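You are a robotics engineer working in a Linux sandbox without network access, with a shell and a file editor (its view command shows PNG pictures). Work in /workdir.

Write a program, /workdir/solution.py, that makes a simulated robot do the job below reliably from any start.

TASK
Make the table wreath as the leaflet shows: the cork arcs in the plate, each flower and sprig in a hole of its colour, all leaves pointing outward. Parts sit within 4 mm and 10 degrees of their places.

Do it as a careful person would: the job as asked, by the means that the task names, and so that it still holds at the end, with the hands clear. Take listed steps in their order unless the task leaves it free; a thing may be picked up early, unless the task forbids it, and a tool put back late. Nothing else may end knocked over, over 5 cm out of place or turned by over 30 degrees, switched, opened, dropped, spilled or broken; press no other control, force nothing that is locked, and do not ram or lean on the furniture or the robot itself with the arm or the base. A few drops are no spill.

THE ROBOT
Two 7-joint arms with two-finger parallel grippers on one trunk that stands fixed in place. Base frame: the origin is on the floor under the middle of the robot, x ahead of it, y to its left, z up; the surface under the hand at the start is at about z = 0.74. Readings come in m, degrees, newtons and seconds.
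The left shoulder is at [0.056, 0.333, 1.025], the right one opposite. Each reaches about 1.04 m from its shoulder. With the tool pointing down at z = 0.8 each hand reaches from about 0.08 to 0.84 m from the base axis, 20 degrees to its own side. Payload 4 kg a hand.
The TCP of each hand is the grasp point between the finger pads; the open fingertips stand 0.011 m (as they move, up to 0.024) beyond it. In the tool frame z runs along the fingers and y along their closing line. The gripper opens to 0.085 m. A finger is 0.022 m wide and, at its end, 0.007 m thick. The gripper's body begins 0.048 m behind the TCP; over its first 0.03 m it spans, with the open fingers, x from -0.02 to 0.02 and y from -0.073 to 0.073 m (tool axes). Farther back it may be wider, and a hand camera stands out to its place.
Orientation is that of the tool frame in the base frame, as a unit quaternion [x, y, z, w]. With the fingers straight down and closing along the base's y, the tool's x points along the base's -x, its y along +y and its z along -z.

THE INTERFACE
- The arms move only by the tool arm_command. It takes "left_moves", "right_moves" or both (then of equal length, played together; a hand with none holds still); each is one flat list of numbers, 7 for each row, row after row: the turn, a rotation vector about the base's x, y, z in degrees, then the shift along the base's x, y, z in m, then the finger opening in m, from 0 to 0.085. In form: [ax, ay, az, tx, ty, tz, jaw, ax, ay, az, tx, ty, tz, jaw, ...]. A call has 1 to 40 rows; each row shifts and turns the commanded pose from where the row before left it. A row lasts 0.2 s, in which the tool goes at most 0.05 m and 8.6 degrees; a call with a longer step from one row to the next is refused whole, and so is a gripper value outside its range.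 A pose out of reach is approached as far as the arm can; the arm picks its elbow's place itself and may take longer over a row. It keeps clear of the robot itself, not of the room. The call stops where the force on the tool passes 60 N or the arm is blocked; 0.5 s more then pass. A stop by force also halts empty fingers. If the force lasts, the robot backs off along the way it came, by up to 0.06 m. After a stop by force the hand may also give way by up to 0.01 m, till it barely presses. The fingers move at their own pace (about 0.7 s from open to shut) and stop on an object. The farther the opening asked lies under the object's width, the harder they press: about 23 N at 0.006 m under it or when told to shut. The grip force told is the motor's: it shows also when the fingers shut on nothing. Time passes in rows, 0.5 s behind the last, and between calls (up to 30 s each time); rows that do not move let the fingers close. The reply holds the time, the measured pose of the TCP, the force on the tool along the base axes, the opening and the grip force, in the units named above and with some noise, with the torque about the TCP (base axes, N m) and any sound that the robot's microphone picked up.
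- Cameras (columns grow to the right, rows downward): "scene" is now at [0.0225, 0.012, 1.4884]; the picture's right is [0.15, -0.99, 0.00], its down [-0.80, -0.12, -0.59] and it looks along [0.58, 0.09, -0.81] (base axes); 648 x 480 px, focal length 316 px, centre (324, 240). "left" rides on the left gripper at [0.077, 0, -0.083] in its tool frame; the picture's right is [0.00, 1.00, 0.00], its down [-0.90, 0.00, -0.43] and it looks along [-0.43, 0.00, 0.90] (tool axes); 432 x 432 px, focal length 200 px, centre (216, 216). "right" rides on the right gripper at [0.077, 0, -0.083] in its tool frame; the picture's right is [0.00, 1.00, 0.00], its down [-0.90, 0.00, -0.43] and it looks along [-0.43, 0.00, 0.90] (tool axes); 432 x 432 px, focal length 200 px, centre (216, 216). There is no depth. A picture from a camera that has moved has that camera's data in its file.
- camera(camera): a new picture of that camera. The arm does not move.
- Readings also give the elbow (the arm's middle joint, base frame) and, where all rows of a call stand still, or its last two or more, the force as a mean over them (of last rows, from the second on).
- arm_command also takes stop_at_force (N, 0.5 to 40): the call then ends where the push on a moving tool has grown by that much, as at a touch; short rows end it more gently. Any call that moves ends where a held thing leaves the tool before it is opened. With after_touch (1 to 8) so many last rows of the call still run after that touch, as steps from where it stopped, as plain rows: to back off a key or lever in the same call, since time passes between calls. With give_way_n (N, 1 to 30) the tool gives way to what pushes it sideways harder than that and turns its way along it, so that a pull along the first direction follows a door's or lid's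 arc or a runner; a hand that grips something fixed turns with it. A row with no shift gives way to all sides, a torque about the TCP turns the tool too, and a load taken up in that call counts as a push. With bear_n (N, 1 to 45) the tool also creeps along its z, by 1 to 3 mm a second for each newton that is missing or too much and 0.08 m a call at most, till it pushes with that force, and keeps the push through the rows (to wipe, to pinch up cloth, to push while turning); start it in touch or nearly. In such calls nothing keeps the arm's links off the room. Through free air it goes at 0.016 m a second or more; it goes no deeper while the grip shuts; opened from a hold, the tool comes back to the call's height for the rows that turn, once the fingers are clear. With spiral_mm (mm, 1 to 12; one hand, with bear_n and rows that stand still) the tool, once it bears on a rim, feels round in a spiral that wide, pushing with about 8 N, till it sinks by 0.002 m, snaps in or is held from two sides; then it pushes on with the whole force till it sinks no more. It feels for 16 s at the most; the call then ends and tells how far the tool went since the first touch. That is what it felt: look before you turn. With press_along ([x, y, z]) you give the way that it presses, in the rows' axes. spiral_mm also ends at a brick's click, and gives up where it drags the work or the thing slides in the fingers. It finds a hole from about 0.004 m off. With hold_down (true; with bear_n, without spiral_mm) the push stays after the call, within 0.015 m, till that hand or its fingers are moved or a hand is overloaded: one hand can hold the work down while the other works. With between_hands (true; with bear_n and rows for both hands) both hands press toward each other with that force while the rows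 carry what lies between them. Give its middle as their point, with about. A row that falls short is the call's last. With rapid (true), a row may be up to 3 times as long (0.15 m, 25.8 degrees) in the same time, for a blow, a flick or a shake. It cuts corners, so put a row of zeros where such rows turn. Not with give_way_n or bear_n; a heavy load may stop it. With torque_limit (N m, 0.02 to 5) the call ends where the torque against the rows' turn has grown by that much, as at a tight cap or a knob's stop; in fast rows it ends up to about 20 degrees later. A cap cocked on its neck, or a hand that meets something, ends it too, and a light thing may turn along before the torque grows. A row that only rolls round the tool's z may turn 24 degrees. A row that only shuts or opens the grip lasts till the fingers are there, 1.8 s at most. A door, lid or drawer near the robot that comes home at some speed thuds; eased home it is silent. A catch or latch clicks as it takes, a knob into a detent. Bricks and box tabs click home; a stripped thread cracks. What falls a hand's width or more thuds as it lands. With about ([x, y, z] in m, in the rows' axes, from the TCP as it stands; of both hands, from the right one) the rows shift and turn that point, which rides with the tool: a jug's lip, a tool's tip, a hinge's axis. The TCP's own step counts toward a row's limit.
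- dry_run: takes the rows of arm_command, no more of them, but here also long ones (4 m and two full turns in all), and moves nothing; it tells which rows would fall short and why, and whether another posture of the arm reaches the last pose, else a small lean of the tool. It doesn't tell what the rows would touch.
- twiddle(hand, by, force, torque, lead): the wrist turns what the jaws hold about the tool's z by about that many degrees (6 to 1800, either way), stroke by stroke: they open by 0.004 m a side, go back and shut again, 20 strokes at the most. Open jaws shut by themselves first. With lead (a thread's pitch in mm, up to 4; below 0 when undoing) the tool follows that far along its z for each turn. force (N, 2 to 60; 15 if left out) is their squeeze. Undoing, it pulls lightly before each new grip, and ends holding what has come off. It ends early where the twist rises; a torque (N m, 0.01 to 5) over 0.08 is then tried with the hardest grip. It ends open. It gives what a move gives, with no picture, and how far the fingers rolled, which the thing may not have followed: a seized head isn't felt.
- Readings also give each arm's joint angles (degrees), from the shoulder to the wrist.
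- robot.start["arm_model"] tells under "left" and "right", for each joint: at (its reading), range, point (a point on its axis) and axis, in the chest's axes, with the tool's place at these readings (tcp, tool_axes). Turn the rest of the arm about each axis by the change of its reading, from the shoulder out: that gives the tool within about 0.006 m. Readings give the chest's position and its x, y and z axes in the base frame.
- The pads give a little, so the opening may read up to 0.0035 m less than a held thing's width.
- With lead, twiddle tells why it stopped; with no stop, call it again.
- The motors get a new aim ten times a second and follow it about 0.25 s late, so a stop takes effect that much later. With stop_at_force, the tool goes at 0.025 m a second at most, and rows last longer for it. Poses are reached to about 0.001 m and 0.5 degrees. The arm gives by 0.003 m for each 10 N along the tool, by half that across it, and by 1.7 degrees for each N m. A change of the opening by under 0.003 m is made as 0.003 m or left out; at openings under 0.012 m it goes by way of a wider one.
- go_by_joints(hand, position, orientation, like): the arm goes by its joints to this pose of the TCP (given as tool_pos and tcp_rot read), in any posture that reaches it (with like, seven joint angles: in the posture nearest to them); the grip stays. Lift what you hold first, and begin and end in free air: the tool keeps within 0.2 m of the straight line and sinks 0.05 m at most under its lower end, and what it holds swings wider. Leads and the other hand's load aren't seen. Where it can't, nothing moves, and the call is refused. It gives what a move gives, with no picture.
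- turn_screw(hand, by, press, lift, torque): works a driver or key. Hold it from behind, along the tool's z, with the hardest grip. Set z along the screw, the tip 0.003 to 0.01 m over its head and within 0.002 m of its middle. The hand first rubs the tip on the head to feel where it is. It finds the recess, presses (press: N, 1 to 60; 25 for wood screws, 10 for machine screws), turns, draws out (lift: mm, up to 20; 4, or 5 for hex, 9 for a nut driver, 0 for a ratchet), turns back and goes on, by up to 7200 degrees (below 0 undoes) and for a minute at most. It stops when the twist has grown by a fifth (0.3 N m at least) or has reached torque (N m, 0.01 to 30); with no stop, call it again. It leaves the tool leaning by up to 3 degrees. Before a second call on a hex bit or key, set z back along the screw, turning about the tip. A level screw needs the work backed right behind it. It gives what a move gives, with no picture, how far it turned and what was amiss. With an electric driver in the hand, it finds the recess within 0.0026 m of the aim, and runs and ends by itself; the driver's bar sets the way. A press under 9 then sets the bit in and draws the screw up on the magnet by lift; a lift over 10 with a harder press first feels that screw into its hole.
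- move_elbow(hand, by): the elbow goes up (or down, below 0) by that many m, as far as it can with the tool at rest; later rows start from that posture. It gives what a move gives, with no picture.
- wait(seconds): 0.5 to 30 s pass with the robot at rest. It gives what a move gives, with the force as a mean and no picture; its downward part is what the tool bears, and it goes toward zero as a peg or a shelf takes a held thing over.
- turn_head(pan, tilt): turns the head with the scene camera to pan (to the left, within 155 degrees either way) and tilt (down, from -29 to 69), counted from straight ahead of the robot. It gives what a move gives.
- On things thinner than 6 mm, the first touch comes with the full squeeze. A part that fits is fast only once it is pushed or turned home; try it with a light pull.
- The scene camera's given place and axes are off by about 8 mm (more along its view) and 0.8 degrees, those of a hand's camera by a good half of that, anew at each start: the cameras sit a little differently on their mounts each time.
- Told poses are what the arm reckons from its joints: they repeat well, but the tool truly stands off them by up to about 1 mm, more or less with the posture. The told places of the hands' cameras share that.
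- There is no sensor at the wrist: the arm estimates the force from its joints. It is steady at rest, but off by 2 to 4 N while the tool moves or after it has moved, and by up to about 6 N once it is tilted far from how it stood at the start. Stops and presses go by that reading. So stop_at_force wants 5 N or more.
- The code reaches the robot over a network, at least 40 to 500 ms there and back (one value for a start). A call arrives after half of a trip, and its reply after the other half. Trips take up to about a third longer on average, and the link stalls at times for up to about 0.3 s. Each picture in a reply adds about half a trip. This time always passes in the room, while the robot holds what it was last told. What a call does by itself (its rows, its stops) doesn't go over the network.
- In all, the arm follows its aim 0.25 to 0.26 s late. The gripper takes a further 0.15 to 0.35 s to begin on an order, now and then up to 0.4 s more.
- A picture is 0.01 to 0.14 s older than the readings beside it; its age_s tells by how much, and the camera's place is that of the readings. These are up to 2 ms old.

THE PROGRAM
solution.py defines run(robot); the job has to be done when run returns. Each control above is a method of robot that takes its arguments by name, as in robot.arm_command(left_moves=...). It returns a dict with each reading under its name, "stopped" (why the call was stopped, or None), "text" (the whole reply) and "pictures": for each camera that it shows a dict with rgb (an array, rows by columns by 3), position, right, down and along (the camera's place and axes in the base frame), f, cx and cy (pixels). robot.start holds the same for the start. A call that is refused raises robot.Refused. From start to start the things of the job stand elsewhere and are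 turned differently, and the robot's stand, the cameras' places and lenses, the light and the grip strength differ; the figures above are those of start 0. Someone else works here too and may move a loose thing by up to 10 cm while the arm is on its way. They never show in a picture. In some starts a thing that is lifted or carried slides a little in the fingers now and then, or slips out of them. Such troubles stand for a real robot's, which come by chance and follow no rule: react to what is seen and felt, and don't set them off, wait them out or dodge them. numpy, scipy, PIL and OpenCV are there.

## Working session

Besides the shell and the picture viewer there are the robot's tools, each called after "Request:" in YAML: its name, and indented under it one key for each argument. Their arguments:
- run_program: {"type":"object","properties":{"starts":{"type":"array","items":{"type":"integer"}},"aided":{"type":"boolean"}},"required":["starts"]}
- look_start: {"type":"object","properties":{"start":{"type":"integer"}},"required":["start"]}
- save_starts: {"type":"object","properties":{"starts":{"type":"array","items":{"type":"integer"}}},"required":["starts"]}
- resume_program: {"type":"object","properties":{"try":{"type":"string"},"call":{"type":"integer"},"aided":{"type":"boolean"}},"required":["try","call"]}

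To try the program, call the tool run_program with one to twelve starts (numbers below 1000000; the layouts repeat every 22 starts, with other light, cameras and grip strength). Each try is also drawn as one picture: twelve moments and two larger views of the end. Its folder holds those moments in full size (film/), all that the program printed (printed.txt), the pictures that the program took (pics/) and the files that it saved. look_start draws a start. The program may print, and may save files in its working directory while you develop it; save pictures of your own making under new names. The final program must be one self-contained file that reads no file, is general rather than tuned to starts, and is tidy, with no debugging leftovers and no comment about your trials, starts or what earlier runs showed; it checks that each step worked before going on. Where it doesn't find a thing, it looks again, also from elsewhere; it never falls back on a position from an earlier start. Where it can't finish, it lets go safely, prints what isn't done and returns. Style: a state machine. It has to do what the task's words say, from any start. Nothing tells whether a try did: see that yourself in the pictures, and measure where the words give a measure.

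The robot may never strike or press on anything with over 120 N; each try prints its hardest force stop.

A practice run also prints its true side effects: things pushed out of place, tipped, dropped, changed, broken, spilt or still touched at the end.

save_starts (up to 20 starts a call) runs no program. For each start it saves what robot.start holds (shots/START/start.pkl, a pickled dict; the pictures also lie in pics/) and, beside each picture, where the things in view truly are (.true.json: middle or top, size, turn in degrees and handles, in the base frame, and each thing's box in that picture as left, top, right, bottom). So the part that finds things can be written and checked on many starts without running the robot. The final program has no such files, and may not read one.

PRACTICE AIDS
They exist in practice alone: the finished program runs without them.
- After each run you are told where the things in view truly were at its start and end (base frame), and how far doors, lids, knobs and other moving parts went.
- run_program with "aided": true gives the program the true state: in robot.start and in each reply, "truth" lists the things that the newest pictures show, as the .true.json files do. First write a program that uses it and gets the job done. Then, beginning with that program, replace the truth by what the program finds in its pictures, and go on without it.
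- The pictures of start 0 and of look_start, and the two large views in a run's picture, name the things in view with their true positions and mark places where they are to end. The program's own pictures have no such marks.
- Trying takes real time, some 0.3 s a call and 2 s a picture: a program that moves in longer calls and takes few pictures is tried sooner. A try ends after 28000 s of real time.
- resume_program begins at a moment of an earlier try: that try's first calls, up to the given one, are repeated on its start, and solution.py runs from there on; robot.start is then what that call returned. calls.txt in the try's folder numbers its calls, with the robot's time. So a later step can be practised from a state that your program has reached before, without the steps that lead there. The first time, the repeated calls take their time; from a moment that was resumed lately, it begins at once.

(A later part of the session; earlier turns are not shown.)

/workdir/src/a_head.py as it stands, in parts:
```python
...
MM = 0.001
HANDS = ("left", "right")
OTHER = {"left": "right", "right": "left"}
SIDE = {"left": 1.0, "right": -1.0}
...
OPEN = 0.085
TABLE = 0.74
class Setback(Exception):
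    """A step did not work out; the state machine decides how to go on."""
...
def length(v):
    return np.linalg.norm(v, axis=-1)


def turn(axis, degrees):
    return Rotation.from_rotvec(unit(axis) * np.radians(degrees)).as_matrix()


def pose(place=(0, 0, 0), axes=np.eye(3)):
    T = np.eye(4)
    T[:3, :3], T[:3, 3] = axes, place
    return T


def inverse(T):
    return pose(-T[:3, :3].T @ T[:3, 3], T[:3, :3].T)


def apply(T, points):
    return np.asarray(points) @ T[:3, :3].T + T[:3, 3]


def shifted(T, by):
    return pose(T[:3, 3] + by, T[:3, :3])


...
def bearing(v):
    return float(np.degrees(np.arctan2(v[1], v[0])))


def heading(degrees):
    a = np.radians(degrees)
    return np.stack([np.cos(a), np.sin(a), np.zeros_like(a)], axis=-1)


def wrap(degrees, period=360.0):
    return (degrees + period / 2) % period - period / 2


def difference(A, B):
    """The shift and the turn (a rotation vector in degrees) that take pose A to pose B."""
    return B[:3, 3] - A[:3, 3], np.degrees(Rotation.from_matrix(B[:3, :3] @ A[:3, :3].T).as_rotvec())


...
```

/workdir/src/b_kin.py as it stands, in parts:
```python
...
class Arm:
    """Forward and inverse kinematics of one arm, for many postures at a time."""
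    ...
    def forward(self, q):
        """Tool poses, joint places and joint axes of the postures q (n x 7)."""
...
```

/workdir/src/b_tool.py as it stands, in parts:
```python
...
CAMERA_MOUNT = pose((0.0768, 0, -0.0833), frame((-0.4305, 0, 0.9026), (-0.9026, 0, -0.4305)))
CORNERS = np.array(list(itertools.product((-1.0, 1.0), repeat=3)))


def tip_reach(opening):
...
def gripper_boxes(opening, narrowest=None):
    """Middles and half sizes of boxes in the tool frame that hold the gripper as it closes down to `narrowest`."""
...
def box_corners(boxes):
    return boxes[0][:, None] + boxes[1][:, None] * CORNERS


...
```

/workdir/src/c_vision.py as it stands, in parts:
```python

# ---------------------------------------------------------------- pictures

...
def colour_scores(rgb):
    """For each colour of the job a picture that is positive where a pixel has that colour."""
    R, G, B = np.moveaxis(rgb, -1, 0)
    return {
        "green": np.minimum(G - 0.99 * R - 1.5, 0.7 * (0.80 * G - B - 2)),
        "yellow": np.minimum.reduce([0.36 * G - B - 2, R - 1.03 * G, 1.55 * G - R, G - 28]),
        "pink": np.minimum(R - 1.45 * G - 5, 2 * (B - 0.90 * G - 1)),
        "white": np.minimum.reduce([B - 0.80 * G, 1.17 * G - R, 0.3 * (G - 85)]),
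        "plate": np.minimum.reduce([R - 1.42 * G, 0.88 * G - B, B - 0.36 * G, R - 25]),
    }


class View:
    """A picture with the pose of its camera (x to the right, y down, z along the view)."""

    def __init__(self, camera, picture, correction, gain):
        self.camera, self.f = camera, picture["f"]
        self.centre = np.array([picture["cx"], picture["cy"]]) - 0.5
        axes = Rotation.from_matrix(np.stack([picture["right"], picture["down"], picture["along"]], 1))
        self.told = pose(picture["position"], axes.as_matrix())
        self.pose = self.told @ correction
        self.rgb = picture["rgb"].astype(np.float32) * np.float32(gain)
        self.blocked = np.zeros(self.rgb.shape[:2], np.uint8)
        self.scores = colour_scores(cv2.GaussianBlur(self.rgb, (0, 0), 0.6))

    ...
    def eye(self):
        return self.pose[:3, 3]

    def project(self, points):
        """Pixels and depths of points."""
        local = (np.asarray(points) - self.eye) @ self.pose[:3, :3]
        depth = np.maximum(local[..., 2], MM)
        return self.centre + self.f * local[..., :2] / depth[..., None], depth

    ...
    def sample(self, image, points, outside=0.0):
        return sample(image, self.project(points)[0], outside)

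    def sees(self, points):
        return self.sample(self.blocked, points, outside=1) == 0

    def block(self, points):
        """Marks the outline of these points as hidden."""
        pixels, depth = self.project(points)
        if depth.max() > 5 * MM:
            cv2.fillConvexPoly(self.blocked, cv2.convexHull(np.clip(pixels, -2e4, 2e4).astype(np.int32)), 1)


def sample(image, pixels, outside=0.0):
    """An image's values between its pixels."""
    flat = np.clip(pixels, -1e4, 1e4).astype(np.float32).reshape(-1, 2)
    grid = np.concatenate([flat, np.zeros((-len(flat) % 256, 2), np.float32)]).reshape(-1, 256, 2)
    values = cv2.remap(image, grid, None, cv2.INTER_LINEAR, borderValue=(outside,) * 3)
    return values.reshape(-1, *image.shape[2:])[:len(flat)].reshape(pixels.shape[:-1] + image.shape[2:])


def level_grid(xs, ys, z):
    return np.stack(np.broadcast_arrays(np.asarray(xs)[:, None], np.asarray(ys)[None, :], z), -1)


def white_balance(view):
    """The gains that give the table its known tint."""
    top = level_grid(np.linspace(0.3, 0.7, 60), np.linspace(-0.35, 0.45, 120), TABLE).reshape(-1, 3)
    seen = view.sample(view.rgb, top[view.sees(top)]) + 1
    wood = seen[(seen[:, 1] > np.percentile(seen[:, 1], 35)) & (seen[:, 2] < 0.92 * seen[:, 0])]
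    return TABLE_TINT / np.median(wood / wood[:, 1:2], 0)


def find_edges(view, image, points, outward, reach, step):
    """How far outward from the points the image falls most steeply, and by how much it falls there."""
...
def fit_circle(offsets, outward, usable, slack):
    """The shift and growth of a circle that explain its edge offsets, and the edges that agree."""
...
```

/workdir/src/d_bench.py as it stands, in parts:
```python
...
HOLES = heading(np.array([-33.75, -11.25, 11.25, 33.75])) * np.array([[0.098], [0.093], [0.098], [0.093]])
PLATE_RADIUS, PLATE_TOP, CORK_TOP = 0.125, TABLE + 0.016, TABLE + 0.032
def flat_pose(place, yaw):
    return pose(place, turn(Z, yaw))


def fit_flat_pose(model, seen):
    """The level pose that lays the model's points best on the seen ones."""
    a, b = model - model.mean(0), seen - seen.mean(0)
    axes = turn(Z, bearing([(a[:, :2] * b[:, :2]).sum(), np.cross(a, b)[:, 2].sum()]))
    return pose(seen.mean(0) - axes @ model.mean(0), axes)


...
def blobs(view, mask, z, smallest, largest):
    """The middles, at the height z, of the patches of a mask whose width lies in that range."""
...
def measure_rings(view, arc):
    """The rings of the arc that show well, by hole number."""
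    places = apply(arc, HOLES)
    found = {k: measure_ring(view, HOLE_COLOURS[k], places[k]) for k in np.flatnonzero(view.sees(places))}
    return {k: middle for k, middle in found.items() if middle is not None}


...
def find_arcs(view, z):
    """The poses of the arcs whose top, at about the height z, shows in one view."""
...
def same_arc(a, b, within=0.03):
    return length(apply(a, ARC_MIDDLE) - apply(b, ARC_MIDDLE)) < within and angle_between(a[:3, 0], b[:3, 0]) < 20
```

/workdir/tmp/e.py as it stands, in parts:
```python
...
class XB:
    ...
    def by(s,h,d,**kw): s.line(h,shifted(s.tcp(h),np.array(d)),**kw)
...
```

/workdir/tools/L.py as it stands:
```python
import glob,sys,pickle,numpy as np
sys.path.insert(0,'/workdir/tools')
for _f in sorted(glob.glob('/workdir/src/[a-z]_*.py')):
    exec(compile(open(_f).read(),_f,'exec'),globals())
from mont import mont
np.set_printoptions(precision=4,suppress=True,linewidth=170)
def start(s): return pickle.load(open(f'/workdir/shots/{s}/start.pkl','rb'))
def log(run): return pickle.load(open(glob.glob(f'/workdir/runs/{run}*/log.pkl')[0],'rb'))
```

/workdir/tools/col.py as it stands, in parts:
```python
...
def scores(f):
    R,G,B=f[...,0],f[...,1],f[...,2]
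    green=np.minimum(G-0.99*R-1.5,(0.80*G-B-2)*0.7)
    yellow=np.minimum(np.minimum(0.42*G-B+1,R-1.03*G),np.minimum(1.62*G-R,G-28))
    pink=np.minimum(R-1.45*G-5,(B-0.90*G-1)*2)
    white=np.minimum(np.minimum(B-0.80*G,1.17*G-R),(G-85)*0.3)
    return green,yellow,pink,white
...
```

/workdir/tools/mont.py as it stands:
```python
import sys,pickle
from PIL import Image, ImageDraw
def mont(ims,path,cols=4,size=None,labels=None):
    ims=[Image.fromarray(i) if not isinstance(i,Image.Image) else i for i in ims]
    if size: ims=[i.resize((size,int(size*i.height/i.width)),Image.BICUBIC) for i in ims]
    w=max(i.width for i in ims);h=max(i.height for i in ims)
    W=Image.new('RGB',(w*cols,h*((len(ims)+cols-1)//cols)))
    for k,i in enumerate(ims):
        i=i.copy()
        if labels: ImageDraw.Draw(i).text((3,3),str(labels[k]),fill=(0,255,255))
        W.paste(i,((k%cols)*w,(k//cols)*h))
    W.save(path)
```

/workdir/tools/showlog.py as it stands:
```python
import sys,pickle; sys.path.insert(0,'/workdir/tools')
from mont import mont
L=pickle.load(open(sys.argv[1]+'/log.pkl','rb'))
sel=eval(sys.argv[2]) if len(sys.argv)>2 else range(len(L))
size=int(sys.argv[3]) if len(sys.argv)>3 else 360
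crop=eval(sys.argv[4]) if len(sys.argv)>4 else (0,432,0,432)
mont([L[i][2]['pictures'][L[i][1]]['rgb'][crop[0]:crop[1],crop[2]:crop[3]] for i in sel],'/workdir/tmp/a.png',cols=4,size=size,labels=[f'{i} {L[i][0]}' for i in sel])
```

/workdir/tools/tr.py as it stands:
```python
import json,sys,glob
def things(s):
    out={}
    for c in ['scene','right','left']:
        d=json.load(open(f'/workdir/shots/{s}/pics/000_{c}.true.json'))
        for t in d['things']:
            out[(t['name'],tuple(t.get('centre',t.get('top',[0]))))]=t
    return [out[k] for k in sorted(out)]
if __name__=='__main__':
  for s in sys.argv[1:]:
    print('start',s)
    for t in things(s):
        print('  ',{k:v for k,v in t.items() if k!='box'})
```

View /workdir/tmp/a.png

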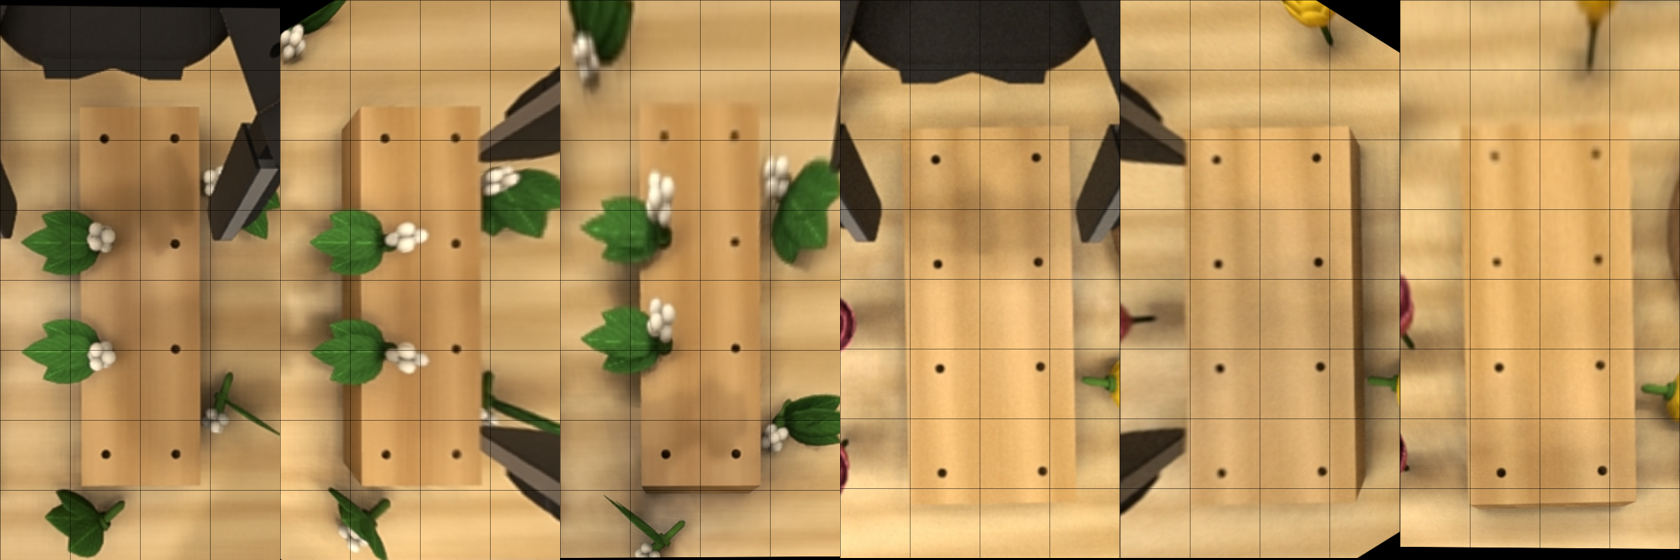

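```bash
cd /workdir
cat >> src/d_bench.py <<'E'


# The plate's frame has its origin in its middle, at the height of the seated arcs' tops, and x along a divider.
SEARCH_X, SEARCH_Y = (0.15, 1.0), (-0.7, 0.75)


def search_grid(step, z):
    return level_grid(np.arange(*SEARCH_X, step), np.arange(*SEARCH_Y, step), z)


def mosaic(views, images, grid):
    """The mean of the views' images over a grid of points, and how many views see each point."""
    seen = np.array([view.sees(grid) for view in views])
    values = np.array([view.sample(image.astype(np.float32), grid) for view, image in zip(views, images)])
    return ((values * seen).sum(0) / np.maximum(seen.sum(0), 1)).astype(np.float32), seen.sum(0)


def spot_plate(views):
    """Roughly where the brown plate is, or None."""
    step = 4 * MM
    grid = search_grid(step, PLATE_TOP)
    brown, _ = mosaic(views, [view.scores["plate"] > 0 for view in views], grid)
    r = np.hypot(*np.mgrid[-40:41, -40:41]) * step
    zones = [(r < 0.068, 1.0), (r < 0.122, 0.6), ((r > 0.13) & (r < 0.16), -1.5)]
    score = cv2.filter2D(brown, -1, sum(weight * zone / zone.sum() for zone, weight in zones))
    return grid.reshape(-1, 3)[score.argmax()] if score.max() > 0.5 else None


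def fit_plate_middle(views, guess):
    """The plate's middle from its outline, or None where too little of it shows."""
    spokes, middle = heading(np.arange(0, 360, 3.0)), np.array([guess[0], guess[1], PLATE_TOP])
    images = [(view.rgb[..., 0] - view.rgb[..., 1]) / (view.rgb[..., 1] + 15) for view in views]
    pixel = min(length(middle - view.eye) / view.f for view in views)
    for reach in (14 * MM, 6 * MM, 4 * MM):
        edges = []
        for view, image in zip(views, images):
            rim = middle + PLATE_RADIUS * spokes
            rim[((view.eye - rim) * spokes).sum(1) > 0, 2] = TABLE
            edges.append(find_edges(view, image, rim, spokes, reach + pixel, 0.4 * pixel))
        offsets, fall = np.concatenate(edges, 1)
        outward = np.tile(spokes, (len(views), 1))
        shift, growth, good = fit_circle(offsets, outward, fall > 0.05, 0.6 * pixel)
        middle += shift
    sound = good.sum() >= 40 and length(outward[good].mean(0)) < 0.72 and abs(growth) < 1.5 * MM + pixel
    return middle if sound else None


def fit_plate_yaw(views, middle):
    """The direction of the dividers, whose tops are lighter than their flanks, or None."""
    angles = np.arange(0, 360, 0.2)
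    lines = middle + heading(angles)[:, None] * np.linspace(0.078, 0.112, 12)[:, None]
    across, total = heading(angles + 90)[:, None], 0
    for view in views:
        light = np.log(view.rgb.sum(2) + 20)
        ridge = sum(sign * view.sample(light, lines + at * MM * across)
                    for at, sign in ((-2.5, -1), (-0.5, 1), (0.5, 1), (2.5, -1)))
        bare = view.sees(lines) & (view.sample(view.scores["plate"], lines) > -8)
        total = total + np.median(ridge * bare, 1).reshape(4, -1).sum(0)
    total = cv2.GaussianBlur(np.tile(total, 3)[None], (0, 0), 1.5)[0, len(total):2 * len(total)]
    return wrap(angles[total.argmax()], 90) if total.max() > 0.1 else None


LEAFLET_WIDTH, LEAFLET_HEIGHT, LEAFLET_LEAN = 0.425, 0.305, 30.0


def find_leaflet(view, plate):
    """The level pose of the middle of the leaflet's foot, where its white meets the table behind the plate."""
    step, best = 4 * MM, (0.25, None)
    pale = (view.rgb[..., 2] > 0.8 * view.rgb[..., 1]).astype(np.float32)
    inside = np.abs(np.arange(-68, 69)) * step < LEAFLET_WIDTH / 2
    foot = np.where(inside, 1 / inside.sum(), -0.7 / (~inside).sum())
    kernel = np.array([-1.0 * inside / inside.sum()] * 4 + [0 * foot] + [foot] * 4) / 4
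    for yaw in range(-12, 13, 2):
        grid = apply(flat_pose((*plate[:2], TABLE), yaw),
                     level_grid(np.arange(0.11, 0.55, step), np.arange(-0.62, 0.62, step), 0.0))
        score = cv2.filter2D(view.sample(pale, grid), -1, kernel)[:, 68:-68]
        if score.max() > best[0]:
            best = (score.max(), flat_pose(grid[:, 68:-68].reshape(-1, 3)[score.argmax()], yaw))
    return best[1]


def leaflet_balls(leaflet):
    up = turn(Y, LEAFLET_LEAN) @ Z
    face = [h * up + w * Y + 0.006 * X for h in np.linspace(0, LEAFLET_HEIGHT, 21)
            for w in np.linspace(-0.5, 0.5, 29) * LEAFLET_WIDTH]
    return np.pad(apply(leaflet, face), ((0, 0), (0, 1)), constant_values=0.012)


RACK_TOP, RACK_LENGTH, RACK_PITCH = TABLE + 0.025, 0.27, 0.075
RACK_WIDTHS = {0.050: 0.085, 0.072: 0.120}  # by the distance between the two rows of holes
Rack = namedtuple("Rack", "pose half holes")


def find_racks(views):
    """The two wooden racks, told by their two rows of four dark holes."""
    dots = []
    for view in views:
        light = view.rgb[..., 0]
        around = cv2.morphologyEx(light, cv2.MORPH_CLOSE, np.ones((11, 11), np.uint8))
        found = blobs(view, light < 0.62 * around, RACK_TOP, 2.5 * MM, 11 * MM)
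        rim = found[:, None] + 9 * MM * heading(np.arange(0, 360, 45.0))
        R, G, B = np.moveaxis(view.sample(view.rgb, rim), -1, 0)
        dots.append(found[((R > 1.12 * G) & (R < 1.55 * G) & (B < 0.8 * G) & (B > 0.4 * G)).mean(1) > 0.8])
    dots = np.concatenate(dots)
    racks = []
    for rows, width in RACK_WIDTHS.items() if len(dots) else ():
        holes = level_grid(RACK_PITCH * (np.arange(4) - 1.5), [-rows / 2, rows / 2], 0.0).reshape(-1, 3)
        turned = np.array([holes @ turn(Z, yaw).T for yaw in range(-90, 90, 2)])
        guesses = (dots[:, None, None, None] + turned[:, None] - turned[:, :, None]).reshape(-1, 8, 3)
        gaps, nearest = cKDTree(dots).query(guesses, distance_upper_bound=6 * MM)
        support = np.maximum(1 - (gaps / (6 * MM)) ** 2, 0).sum(1)
        likely = np.argsort(-support)[:400]
        covered = mosaic(views, [view.scores["green"] > 0 for view in views], guesses[likely])[0]
        best = likely[(support[likely] + 0.6 * (np.minimum(2 * covered, 1) * np.isinf(gaps[likely])).sum(1)).argmax()]
        hit = np.isfinite(gaps[best])
        if hit.sum() >= 4:
            T = fit_flat_pose(holes[hit], dots[nearest[best, hit]])
            racks.append(Rack(T, np.array([RACK_LENGTH, width]) / 2, apply(T, holes)))
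    return racks
E
cat > src/e_rig.py <<'E'

# ---------------------------------------------------------------- the robot

class Hand:
    """One arm with its gripper and camera.  Its poses are the true ones, as far as the calibration knows them."""

    def __init__(self, rig, name, chest):
        self.rig, self.name, self.side = rig, name, SIDE[name]
        self.arm = Arm(rig.readings["arm_model"][name], chest)
        self.joint_offsets, self.base_offset = np.zeros(7), np.zeros(3)
        self.jaw = self.opening
        self.aim = self.tool
        self.load = np.zeros((0, 4))

    @property
    def other(self):
        return self.rig.hands[OTHER[self.name]]

    @property
    def joints(self):
        return np.array(self.rig.readings[self.name + "_joint angles"])

    @property
    def opening(self):
        return self.rig.readings[self.name + "_opening"]

    @property
    def tool(self):
        readings = self.rig.readings
        told = pose(readings[self.name + "_tool_pos"], Rotation.from_quat(readings[self.name + "_tcp_rot"]).as_matrix())
        return self.error(self.joints) @ told

    @property
    def boxes(self):
        return gripper_boxes(min(self.opening, OPEN))

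    def error(self, q):
        """What takes a told pose to the true one in the posture q."""
        told, true = self.arm.forward([q, q + self.joint_offsets])[0]
        return shifted(true, self.base_offset) @ inverse(told)

    def rows(self, waypoints, step):
        rows, last = [], self.aim
        for T in waypoints:
            shift, spin = difference(last, T)
            count = int(max(1, np.ceil(length(shift) / step), np.ceil(length(spin) / 8)))
            rows += [[*(spin / count), *(shift / count), self.jaw]] * count
            last = T
        return rows

    def play(self, rows, **options):
        for first in range(0, len(rows), 40):
            moves = [float(number) for row in rows[first:first + 40] for number in row]
            self.rig.readings = self.rig.robot.arm_command(**{self.name + "_moves": moves}, **options)
            if self.rig.readings["stopped"]:
                return False
        return True

    def line(self, *waypoints, step=0.035, **options):
        """Goes straight through the waypoints; tells whether it came to the last one."""
        free = self.play(self.rows(waypoints, step), **options)
        shift, spin = difference(self.tool, waypoints[-1])
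        arrived = free and length(shift) < 4 * MM and length(spin) < 3
        self.aim = waypoints[-1] if arrived else self.tool
        return arrived

    def settle(self, T, within=0.4 * MM):
        """Goes to T and takes out what the arm misses it by."""
        arrived = self.line(T)
        for _ in range(3):
            shift, spin = difference(self.tool, T)
            if not arrived or (length(shift) < within and length(spin) < 0.6):
                break
            self.play([[*(0.7 * spin), *(0.7 * shift), self.jaw]])
        return arrived

    def grip(self, opening):
        self.jaw = float(np.clip(opening, 0, OPEN))
        self.play([[0, 0, 0, 0, 0, 0, self.jaw]] * 3)

    def swing(self, q):
        """Goes to the posture q by the joints, or where that is refused by rows along the same way."""
        T = self.arm.forward(q)[0][0]
        try:
            self.rig.readings = self.rig.robot.go_by_joints(
                hand=self.name, position=T[:3, 3].tolist(), like=[float(angle) for angle in q],
                orientation=Rotation.from_matrix(T[:3, :3]).as_quat().tolist())
            self.aim = self.error(q) @ T
            if self.rig.readings["stopped"] or length(difference(self.tool, self.aim)[0]) > 4 * MM:
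                self.aim = self.tool
        except self.rig.robot.Refused:
            way = np.linspace(self.joints, q, 2 + int(np.abs(q - self.joints).max() / 7))[1:]
            self.line(*self.arm.forward(way)[0])
        shift, spin = difference(self.tool, T)
        if length(shift) > 0.01 or length(spin) > 5:
            raise Setback(f"the {self.name} arm found no way")


class Rig:
    """The two hands and the three cameras."""

    def __init__(self, robot):
        self.robot, self.readings = robot, robot.start
        chest = pose(robot.start["chest position"], np.array(robot.start["chest axes"]).T)
        self.hands = {name: Hand(self, name, chest) for name in HANDS}
        self.mounts = {camera: np.eye(4) for camera in ("scene",) + HANDS}
        self.gains = {camera: np.ones(3) for camera in self.mounts}
        for camera, picture in robot.start["pictures"].items():
            self.gains[camera] = white_balance(self.view_of(camera, picture))
        self.sightings, self.sighted_arcs = [], []

    def look(self, camera):
        return self.view_of(camera, self.robot.camera(camera=camera)["pictures"][camera])

    def view_of(self, camera, picture):
        view = View(camera, picture, self.gains[camera])
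        if camera in HANDS:
            view.joints = self.hands[camera].joints
            self.place(view)
        for hand in self.hands.values():
            corners = apply(hand.tool, box_corners(hand.boxes))
            for box in corners[:FINGER_AND_PALM_BOXES] if hand.name == camera else corners:
                view.block(box)
        return view

    def place(self, view):
        view.pose = self.hands[view.camera].error(view.joints) @ view.told @ self.mounts[view.camera]

    def calibrate(self, views, z):
        """Adds the arcs that these views show at the height z to the sightings, and fits the hands to all of them."""
        first = len(self.sighted_arcs)
        for view in views:
            rings = []
            for arc in find_arcs(view, z):
                known = [k for k in range(first, len(self.sighted_arcs)) if same_arc(arc, self.sighted_arcs[k])]
                if not known:
                    known = [len(self.sighted_arcs)]
                    self.sighted_arcs.append(arc)
                rings += [(known[0], k, *view.project(ring)[0]) for k, ring in measure_rings(view, arc).items()]
            if rings:
                self.sightings.append((view, np.array(rings)))
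        if self.sightings:
            self.adjust()
        for view in views:
            self.place(view)

    def adjust(self):
        """Bundle adjustment of the camera mounts, the joints' offsets and the sighted arcs."""
        views = [view for view, _ in self.sightings]
        rings = np.concatenate([rings for _, rings in self.sightings])
        in_view = np.concatenate([[k] * len(rings) for k, (_, rings) in enumerate(self.sightings)])
        on_arc, holes = rings[:, 0].astype(int), HOLES[rings[:, 1].astype(int)]
        by_hand = np.array([HANDS.index(view.camera) for view in views])
        told, arcs = np.array([view.told for view in views]), np.array(self.sighted_arcs)
        chains = [self.hands[view.camera].arm.forward(view.joints) for view in views]
        pivots, axes = (np.concatenate([chain[k] for chain in chains]) for k in (1, 2))
        levers = np.cross(axes, told[:, None, :3, 3] - pivots)
        lenses = np.array([[view.f, *view.centre] for view in views])[in_view]
        hand_spread = np.array([4 * MM] * 3 + [0.008] * 3 + [0.002] * 7 + [0.6 * MM] * 3)
        spread = np.concatenate([hand_spread, hand_spread, np.full(3 * len(views), 0.2 * MM),
                                 np.tile([0.02, 0.02, 0.1], len(arcs))])

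        def parts(x):
            hands, slack, moves = np.split(x * spread, [32, 32 + 3 * len(views)])
            return hands.reshape(2, 16), slack.reshape(-1, 3), moves.reshape(-1, 3)

        def residuals(x):
            hands, slack, moves = parts(x)
            own = hands[by_hand]
            sway = Rotation.from_rotvec((own[:, 6:13, None] * axes).sum(1)).as_matrix()
            R = sway @ told[:, :3, :3] @ Rotation.from_rotvec(own[:, 3:6]).as_matrix()
            eyes = (told[:, :3, 3] + (told[:, :3, :3] @ own[:, :3, None])[..., 0]
                    + (own[:, 6:13, None] * levers).sum(1) + own[:, 13:] + slack)
            turned = Rotation.from_rotvec(moves[:, 2:] * Z).as_matrix() @ arcs[:, :3, :3]
            places = (turned[on_arc] @ holes[..., None])[..., 0] + (arcs[:, :3, 3] + moves * (X + Y))[on_arc]
            local = ((places - eyes[in_view])[:, None] @ R[in_view])[:, 0]
            miss = (lenses[:, 1:] + lenses[:, :1] * local[:, :2] / local[:, 2:] - rings[:, 2:]) / 0.15
            softened = miss / (1 + (miss ** 2).sum(1, keepdims=True) / 4) ** 0.35
            return np.concatenate([softened.ravel(), x])

        fit = least_squares(residuals, np.zeros(len(spread)), method="lm", max_nfev=60 * len(spread))
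        for name, own in zip(HANDS, parts(fit.x)[0]):
            hand = self.hands[name]
            self.mounts[name] = pose(own[:3], Rotation.from_rotvec(own[3:6]).as_matrix())
            hand.joint_offsets, hand.base_offset = np.degrees(own[6:13]), own[13:]
            hand.aim = hand.tool
E
python3 - <<'E'
s=open('/workdir/src/c_vision.py').read()
s=s.replace("def __init__(self, camera, picture, correction, gain):","def __init__(self, camera, picture, gain):")
s=s.replace("""        self.told = pose(picture["position"], axes.as_matrix())
        self.pose = self.told @ correction
""","""        self.pose = self.told = pose(picture["position"], axes.as_matrix())
        self.joints = None
""")
open('/workdir/src/c_vision.py','w').write(s)
s=open('/workdir/src/b_tool.py').read()
s=s.replace("CORNERS = np.array(list(itertools.product((-1.0, 1.0), repeat=3)))\n","CORNERS = np.array(list(itertools.product((-1.0, 1.0), repeat=3)))\nFINGER_AND_PALM_BOXES = 11\n")
open('/workdir/src/b_tool.py','w').write(s)
E
cat >> tools/L.py <<'E'
class FakeRobot:
    def __init__(s,S): s.start=S
def replay(rig,entry):
    tag,cam,o,rd=entry[:4]; rig.readings=rd; return rig.view_of(cam,o['pictures'][cam])
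E
cat > tmp/t.py <<'E'
import sys,time; sys.path.insert(0,'/workdir/tools')
from L import *
from tr import things
rig=Rig(FakeRobot(start(0))); views=[replay(rig,e) for e in log('008')]
t0=time.time(); rig.calibrate(views,0.764); print(time.time()-t0)
for h in HANDS: print(rig.mounts[h][:3,3]*1e3,rig.hands[h].joint_offsets,rig.hands[h].base_offset*1e3)
g=spot_plate(views); print(g)
for i,v in enumerate(views):
    m=fit_plate_middle([v],g)
    if m is not None: print(i,m*1e3,fit_plate_yaw([v],m))
m=fit_plate_middle(views,g); print(m,fit_plate_yaw(views,m))
t0=time.time(); R=find_racks(views); print(time.time()-t0,[(r.pose[:3,3],bearing(r.pose[:3,0]),r.half) for r in R])
for s in range(22):
    S=start(s); rig=Rig(FakeRobot(S)); v=rig.view_of('scene',S['pictures']['scene']); g=spot_plate([v]); tp=[t for t in things(s) if 'plate' in t['name']][0]['centre']
    m=fit_plate_middle([v],g) if g is not None else None; lf=find_leaflet(v,g)
    print(s,np.round(rig.gains['scene'],2),(g-tp)[:2]*1e3,None if m is None else ((m-tp)[:2]*1e3).round(1),None if lf is None else (lf[:2,3].round(3),(lf[:2,3]-tp[:2]).round(3),round(bearing(lf[:3,0]))))
E
python3 tmp/t.py
```

```text
1.935025930404663
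[-2.5774  0.0436  3.6494] [ 0.0098 -0.2444  0.1347  0.1564  0.0305 -0.0807  0.011 ] [-0.     -0.0004 -0.3421]
[ 0.0131 -4.2535  0.3678] [-0.0011  0.0598  0.0307  0.0141  0.0027  0.0151 -0.0033] [ 0.0132  0.0019 -0.5981]
[0.478 0.124 0.756]
0 [475.7176 122.7683 756.    ] -0.19999999999998863
1 [475.631  121.7079 756.    ] -0.39999999999997726
4 [476.0989 123.9419 756.    ] -0.19999999999998863
5 [476.4586 123.9593 756.    ] -0.8000000000000114
7 [476.7433 122.1168 756.    ] 0.6000000000000014
11 [475.5824 122.1276 756.    ] 0.0
12 [475.143  126.1999 756.    ] -0.19999999999998863
13 [474.5492 125.9645 756.    ] 0.3999999999999986
15 [475.1151 126.3912 756.    ] 0.6000000000000014
23 [474.2893 126.378  756.    ] 0.0
[0.4755 0.1239 0.756 ] 0.20000000000000284
4.096628904342651 [(array([ 0.4661, -0.2189,  0.765 ]), 0.20424232295717917, array([0.135 , 0.0425])), (array([0.4531, 0.4537, 0.765 ]), 1.4592730713941804, array([0.135, 0.06 ]))]
0 [0.98 1.   1.07] [-1.  3.] [-4.2 -0.2] (array([0.737, 0.217]), array([0.262, 0.092]), 2)
1 [1.   1.   1.01] [1. 7.] [-4.3  7.1] (array([0.818, 0.057]), array([0.317, 0.068]), -2)
2 [0.99 1.   1.  ] [9. 1.] [3.8 0.3] (array([0.756, 0.156]), array([0.235, 0.089]), 0)
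3 [1.06 1.   0.88] [-7.  6.] [-14.    4.3] (array([ 0.687, -0.066]), array([0.154, 0.024]), 2)
4 [1.03 1.   0.96] [ 37. -24.] [ 2.9 -6.2] (array([ 0.768, -0.107]), array([ 0.295, -0.075]), -6)
5 [1.03 1.   0.97] [30.  0.] None (array([0.672, 0.036]), array([ 0.256, -0.096]), 0)
6 [1.01 1.   0.97] [ 6. -2.] [ 4.1 -2. ] (array([0.706, 0.119]), array([0.214, 0.037]), 4)
7 [1.03 1.   0.94] [-13.  -3.] [-11.2  -4.9] (array([0.764, 0.073]), array([ 0.209, -0.054]), -6)
8 [1.04 1.   0.97] [25.  2.] [25.6  0.9] (array([0.76 , 0.084]), array([0.279, 0.014]), 0)
9 [1.05 1.   1.  ] [14.  5.] [16.6  4.8] (array([ 0.762, -0.08 ]), array([ 0.238, -0.051]), -2)
10 [1.03 1.   0.97] [-34.  -4.] [-32.   -4.3] (array([0.772, 0.   ]), array([ 0.188, -0.076]), 0)
11 [1.05 1.   0.98] [19. 12.] [14.9  8.9] (array([0.799, 0.068]), array([0.256, 0.052]), -4)
12 [1.01 1.   0.98] [45. 16.] None (array([0.673, 0.022]), array([0.228, 0.002]), 2)
13 [1.07 1.   0.92] [ 6. -3.] [ 3.8 -6.6] (array([0.767, 0.103]), array([0.207, 0.088]), -10)
14 [1.04 1.   0.98] [-2.  4.] [-4.3  3.8] (array([0.818, 0.021]), array([0.302, 0.057]), -2)
15 [1.02 1.   0.98] [11. 14.] [5. 4.] (array([ 0.712, -0.013]), array([0.253, 0.005]), -6)
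16 [1.08 1.   0.9 ] [53. -3.] None (array([ 0.818, -0.112]), array([ 0.341, -0.035]), -4)
17 [0.97 1.   1.  ] [-1. -1.] [-2.3 -2.7] (array([ 0.877, -0.069]), array([0.254, 0.014]), -2)
18 [1.02 1.   0.96] [59.  7.] None (array([ 0.773, -0.023]), array([0.302, 0.004]), 4)
19 [1.05 1.   1.01] [-9.  7.] [-8.  2.] (array([0.706, 0.06 ]), array([ 0.231, -0.065]), -2)
20 [1.03 1.   0.96] [55. -6.] None (array([0.801, 0.021]), array([ 0.314, -0.013]), -6)
21 [1.02 1.   0.99] [-6. -9.] [-11.  -13.2] (array([0.824, 0.028]), array([0.28 , 0.055]), 0)
```

```bash
cd /workdir && cat > tmp/t.py <<'E'
import sys,time; sys.path.insert(0,'/workdir/tools')
from L import *
from tr import things
ims=[]
for s in (4,5,12,16,18,20,8,10):
    S=start(s); rig=Rig(FakeRobot(S)); v=rig.view_of('scene',S['pictures']['scene']); tp=[t for t in things(s) if 'plate' in t['name']][0]['centre']
    g=level_grid(tp[0]+np.arange(0.2,-0.2,-0.002),tp[1]+np.arange(0.2,-0.2,-0.002),0.756)
    a=v.sample(v.rgb,g).clip(0,255).astype(np.uint8); b=a.copy(); b[v.sample(v.scores['plate'],g)>0]=(255,0,0); b[~v.sees(g)]=(0,0,255)
    ims+=[a,b]; 
    r=np.hypot(*(g[...,:2]-tp[:2]).transpose(2,0,1)); f=v.sample(v.rgb,g)+1
    print(s,np.percentile((f[...,0]/f[...,1])[r<0.1],[10,50,90]),np.percentile((f[...,2]/f[...,1])[r<0.1],[10,50,90]),np.percentile((f[...,0]/f[...,1])[(r>0.14)&(r<0.16)],[10,50,90]))
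mont(ims,'/workdir/tmp/a.png',cols=8)
E
python3 tmp/t.py
```

```text
4 [1.3943 1.4284 1.4761] [0.6708 0.6982 0.7344] [1.1896 1.2184 1.2421]
5 [1.3971 1.4442 1.4955] [0.6739 0.7107 0.7563] [1.1795 1.2052 1.2389]
12 [1.3878 1.4418 1.4939] [0.6734 0.713  0.7601] [1.181  1.2029 1.2337]
16 [1.3428 1.3942 1.4523] [0.6967 0.7337 0.7799] [1.1779 1.2014 1.2955]
18 [1.3767 1.4234 1.4683] [0.6761 0.714  0.758 ] [1.1837 1.2147 1.2519]
20 [1.359  1.4116 1.4561] [0.6858 0.7235 0.7696] [1.1689 1.1971 1.239 ]
8 [1.3957 1.4431 1.481 ] [0.6751 0.7103 0.7498] [1.1856 1.2159 1.4323]
10 [1.4148 1.4677 1.5261] [0.6444 0.6862 0.7203] [1.187  1.2213 1.4373]
```

View /workdir/tmp/a.png

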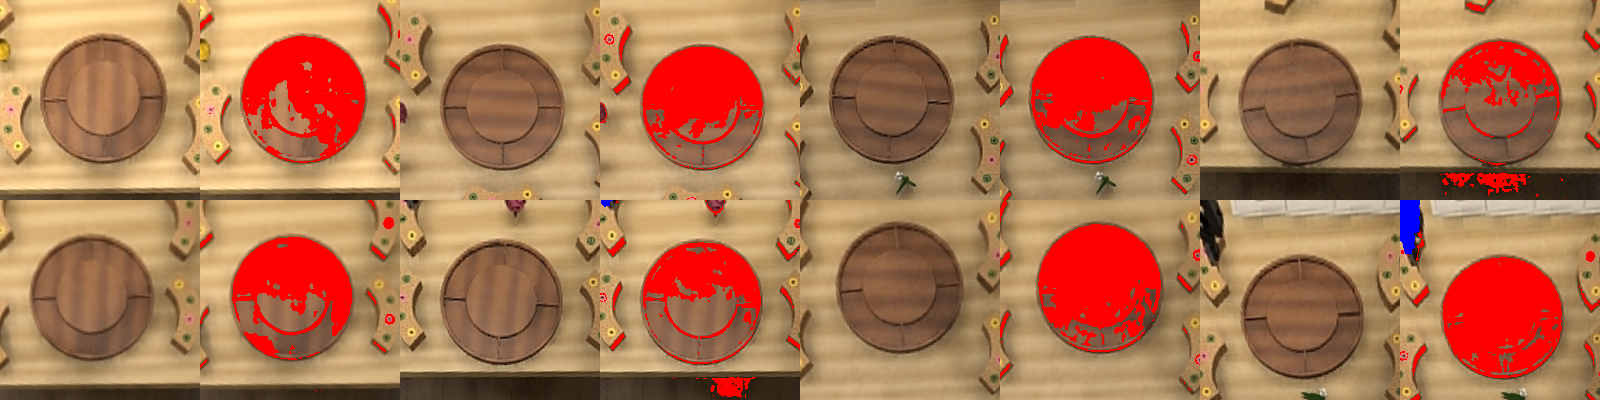

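```bash
cd /workdir && sed -i 's/R - 1.42 \* G, 0.88 \* G - B/R - 1.32 * G, 0.88 * G - B/' src/c_vision.py && cat > tmp/t.py <<'E'
import sys,time; sys.path.insert(0,'/workdir/tools')
from L import *
rig=Rig(FakeRobot(start(0))); views=[replay(rig,e) for e in log('008')]
rig.calibrate(views,0.764)
pickle.dump((rig.mounts,{h:(rig.hands[h].joint_offsets,rig.hands[h].base_offset) for h in HANDS}),open('/workdir/tmp/cal0b.pkl','wb'))
Lg=log('005'); ims=[]
for i in (14,16,18):
    tag,cam,o=Lg[i]; v=View(cam,o['pictures'][cam],rig.gains[cam]); v.pose=v.told@rig.mounts[cam]; print(cam,v.eye)
    g=np.array([0.4755,0.1245,0.756])+heading(np.arange(-45,315,0.25))[None]*np.arange(0.14,0.06,-0.00025)[:,None,None]
    a=v.sample(v.rgb,g).clip(0,255).astype(np.uint8)
    for r in (0.125,0.1165,0.0715): a[int(round((0.14-r)/0.00025)),::6]=(0,255,255)
    ims.append(a)
mont(ims,'/workdir/tmp/a.png',cols=1)
E
python3 tmp/t.py
```

```text
right [0.468  0.1188 0.9221]
right [0.392  0.2092 0.9108]
right [0.4765 0.2412 0.9116]
```

View /workdir/tmp/a.png

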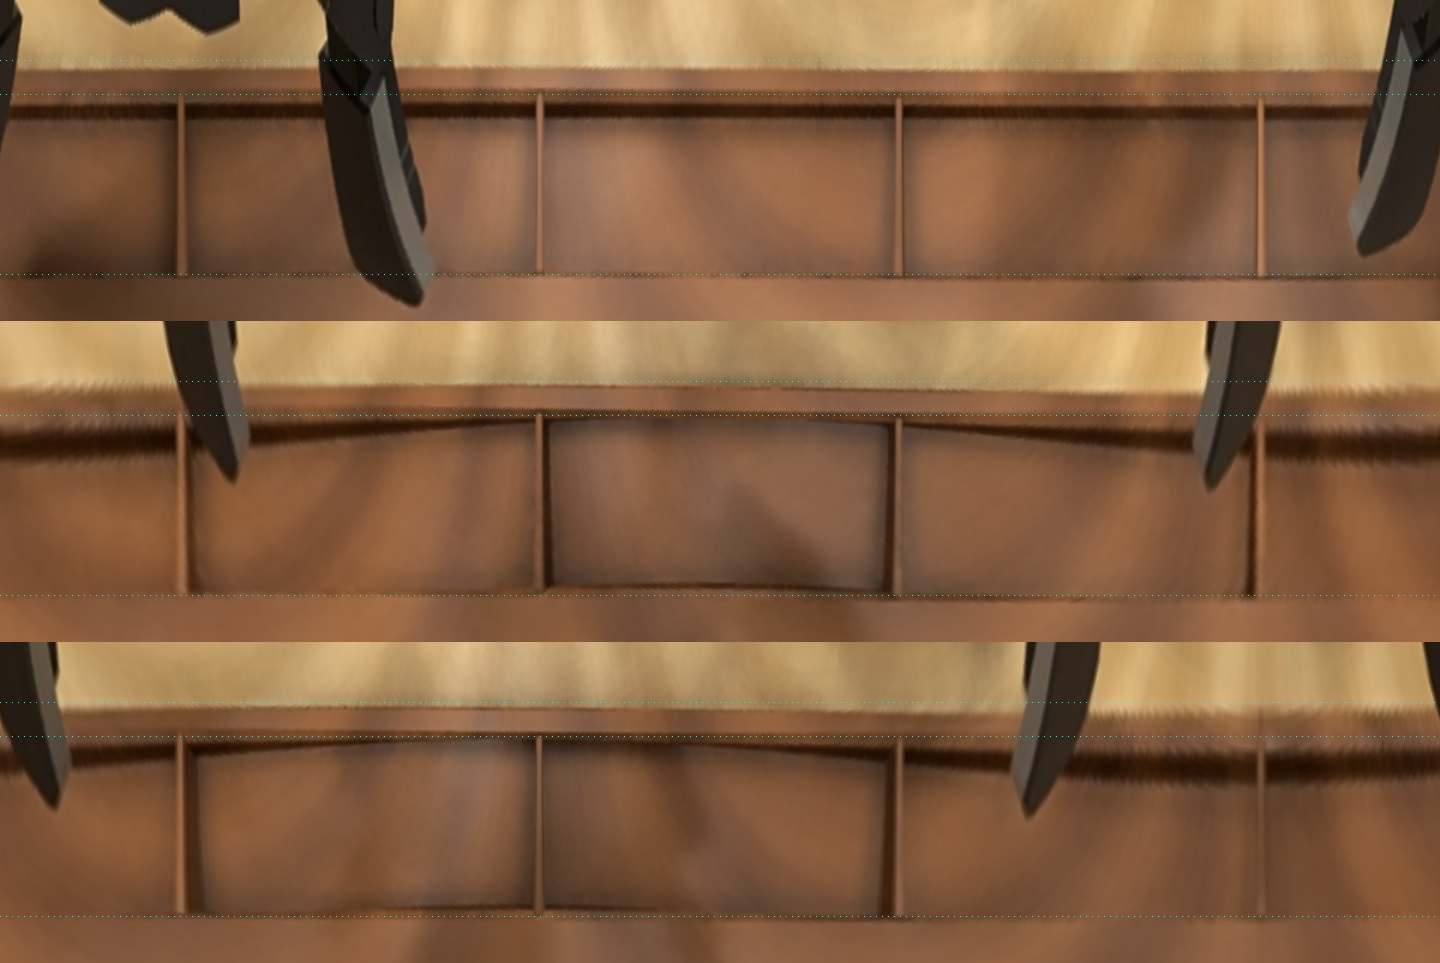

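```bash
cd /workdir && cat > tmp/t.py <<'E'
import sys,time; sys.path.insert(0,'/workdir/tools')
from L import *
rig=Rig(FakeRobot(start(0))); m,o=pickle.load(open('/workdir/tmp/cal0b.pkl','rb')); rig.mounts=m
for h in HANDS: rig.hands[h].joint_offsets,rig.hands[h].base_offset=o[h]
views=[replay(rig,e) for e in log('008')[:12]]
for i,(tag,cam,o) in enumerate(log('005')[:20]):
    if cam=='right': v=View(cam,o['pictures'][cam],rig.gains[cam]); v.pose=v.told@rig.mounts[cam]; v.pose=shifted(v.pose,-0.0006*Z); v.blocked[250:]=1; views.append(v)
sp=heading(np.arange(0,360,2.)); rows=[]
for v in views:
    mid=np.array([0.4755,0.1245,0.756]); rim=mid+0.1235*sp; t=((v.eye-rim)*sp).sum(1)/(v.eye[2]-0.756)
    p=rim+sp*(np.maximum(t,0)*0.015)[:,None]
    off,fall=find_edges(v,-v.rgb[...,1],p,sp,0.005,0.0003)
    ok=(fall>15)&(length(p-v.eye)<0.3); r=length((p-mid))+off
    rows+=[(t[k],r[k]*1e3,*sp[k,:2]) for k in np.flatnonzero(ok)]
rows=np.array(rows); print(len(rows))
kn=np.array([-2,-1.5,-1,-.75,-.5,-.25,0,.25,.5,.75,1,1.5])
r=least_squares(lambda x:np.interp(rows[:,0],kn,x[2:])+rows[:,2:]@x[:2]-rows[:,1],np.r_[0,0,np.full(len(kn),123.)],loss='cauchy',f_scale=0.3)
print(r.x[:2],np.c_[kn,r.x[2:],np.histogram(rows[:,0],np.r_[kn-0.12,3])[0]],np.median(np.abs(r.fun)))
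E
python3 tmp/t.py
```

```text
1330
[ 0.7981 -0.4338] [[   -2.     -5855.8149     0.    ]
 [   -1.5      127.4134     0.    ]
 [   -1.       122.8719    86.    ]
 [   -0.75     123.027    324.    ]
 [   -0.5      124.214    155.    ]
 [   -0.25     123.9885   161.    ]
 [    0.       124.5679   223.    ]
 [    0.25     127.7455   204.    ]
 [    0.5      130.5694    72.    ]
 [    0.75     134.3775    59.    ]
 [    1.       135.8484    46.    ]
 [    1.5      140.3448     0.    ]] 0.3463612485163665
```

```bash
cd /workdir && python3 - <<'E'
import sys; sys.path.insert(0,'/workdir/tools')
from L import *
print([(i,l[0],l[1]) for i,l in enumerate(log('006'))])
E
python3 tools/showlog.py runs/006_start0 "range(0,8)" 360
```

```text
[(0, 'arc held', 'right'), (1, 'arc over', 'right'), (2, 'arc placed', 'right'), (3, 'pre', 'right'), (4, 'gripped', 'right'), (5, 'held', 'right'), (6, 'insp0', 'left'), (7, 'insp90', 'left'), (8, 'over', 'right'), (9, 'in', 'right'), (10, 'out', 'right'), (11, 'side', 'right')]
```

View /workdir/tmp/a.png

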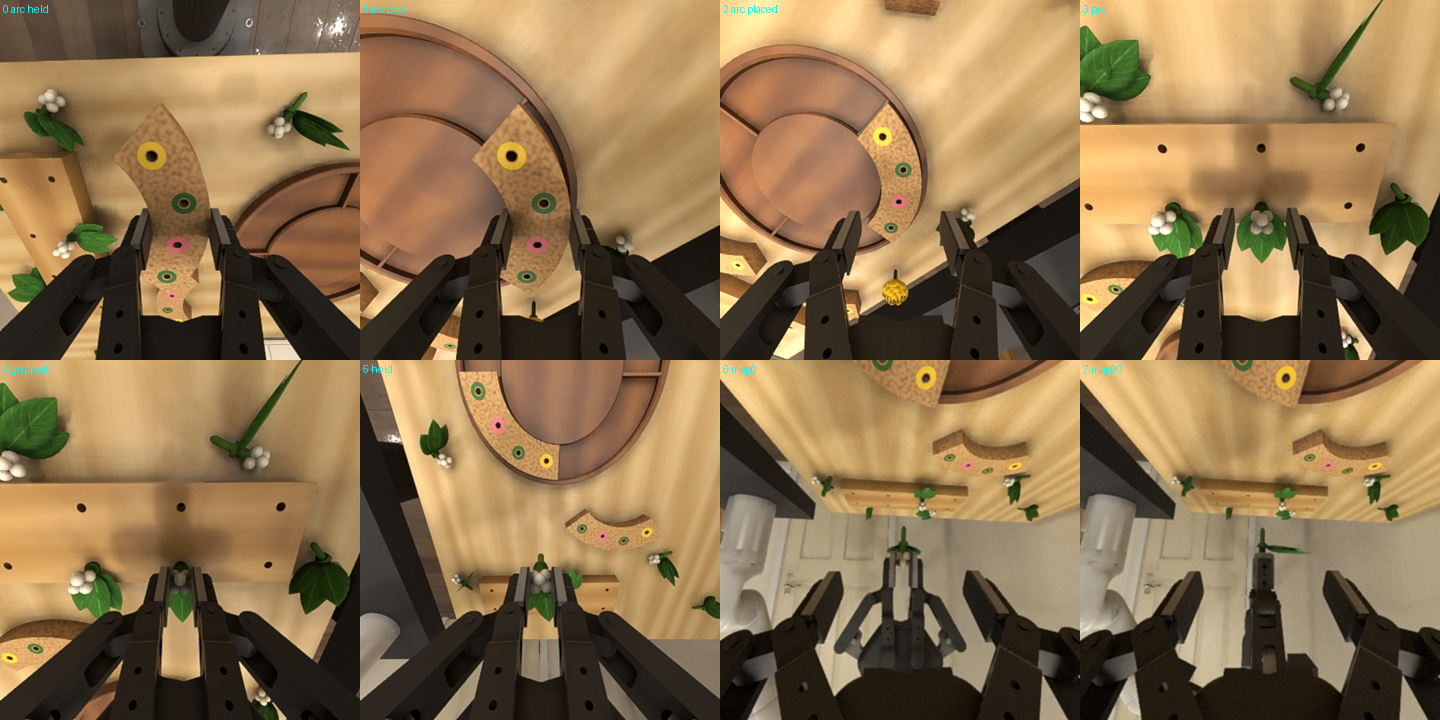

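```bash
cd /workdir && df -h . | tail -1; ls runs/006_start0 runs/006_start0/pics | head -30; head -12 runs/006_start0/calls.txt | cut -c1-150; cat runs/006_start0/pics/*0*_right.json | head -c 600; du -sh runs/*
```

```text
/dev/vda        252G  1.6G   80G   2% /
runs/006_start0:
calls.txt
film
film.png
log.pkl
pics
printed.txt
solution.py

runs/006_start0/pics:
000_left.json
000_left.png
000_right.json
000_right.png
000_scene.json
000_scene.png
011_right.json
011_right.png
016_right.json
016_right.png
025_right.json
025_right.png
031_right.json
031_right.png
034_right.json
034_right.png
038_right.json
038_right.png
041_left.json
041_left.png
1 1.9 s go_by_joints
2 4.6 s go_by_joints
3 6.4 s arm_command
4 7.6 s arm_command
5 8.4 s arm_command
6 9.3 s arm_command
7 11.1 s arm_command
8 12.1 s arm_command
9 12.2 s camera
10 24.0 s go_by_joints
11 25.0 s arm_command
12 25.8 s arm_command
{"position": [0.3613, -0.141, 1.1408], "right": [0.0016, 1.0, 0.0014], "down": [0.9014, -0.0021, 0.433], "along": [0.433, 0.0005, -0.9014], "f": 199.6, "cx": 216.0, "cy": 216.0, "age_s": 0.035}{"position": [0.292, -0.0609, 0.9191], "right": [0.0229, 0.9997, -0.0062], "down": [0.9039, -0.0181, 0.4275], "along": [0.4273, -0.0154, -0.904], "f": 199.6, "cx": 216.0, "cy": 216.0, "age_s": 0.043}{"position": [0.4649, 0.0053, 0.8785], "right": [-0.7032, -0.711, 0.0019], "down": [-0.6404, 0.6344, 0.4329], "along": [-0.309, 0.3033, -0.9014], "f": 199.6, "cx": 216.0, "cy": 216.0, "age_s": 0.042}{"positio996K	runs/003_start13
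23M	runs/004_start0
38M	runs/005_start0
15M	runs/006_start0
30M	runs/007_start0
27M	runs/008_start0
```

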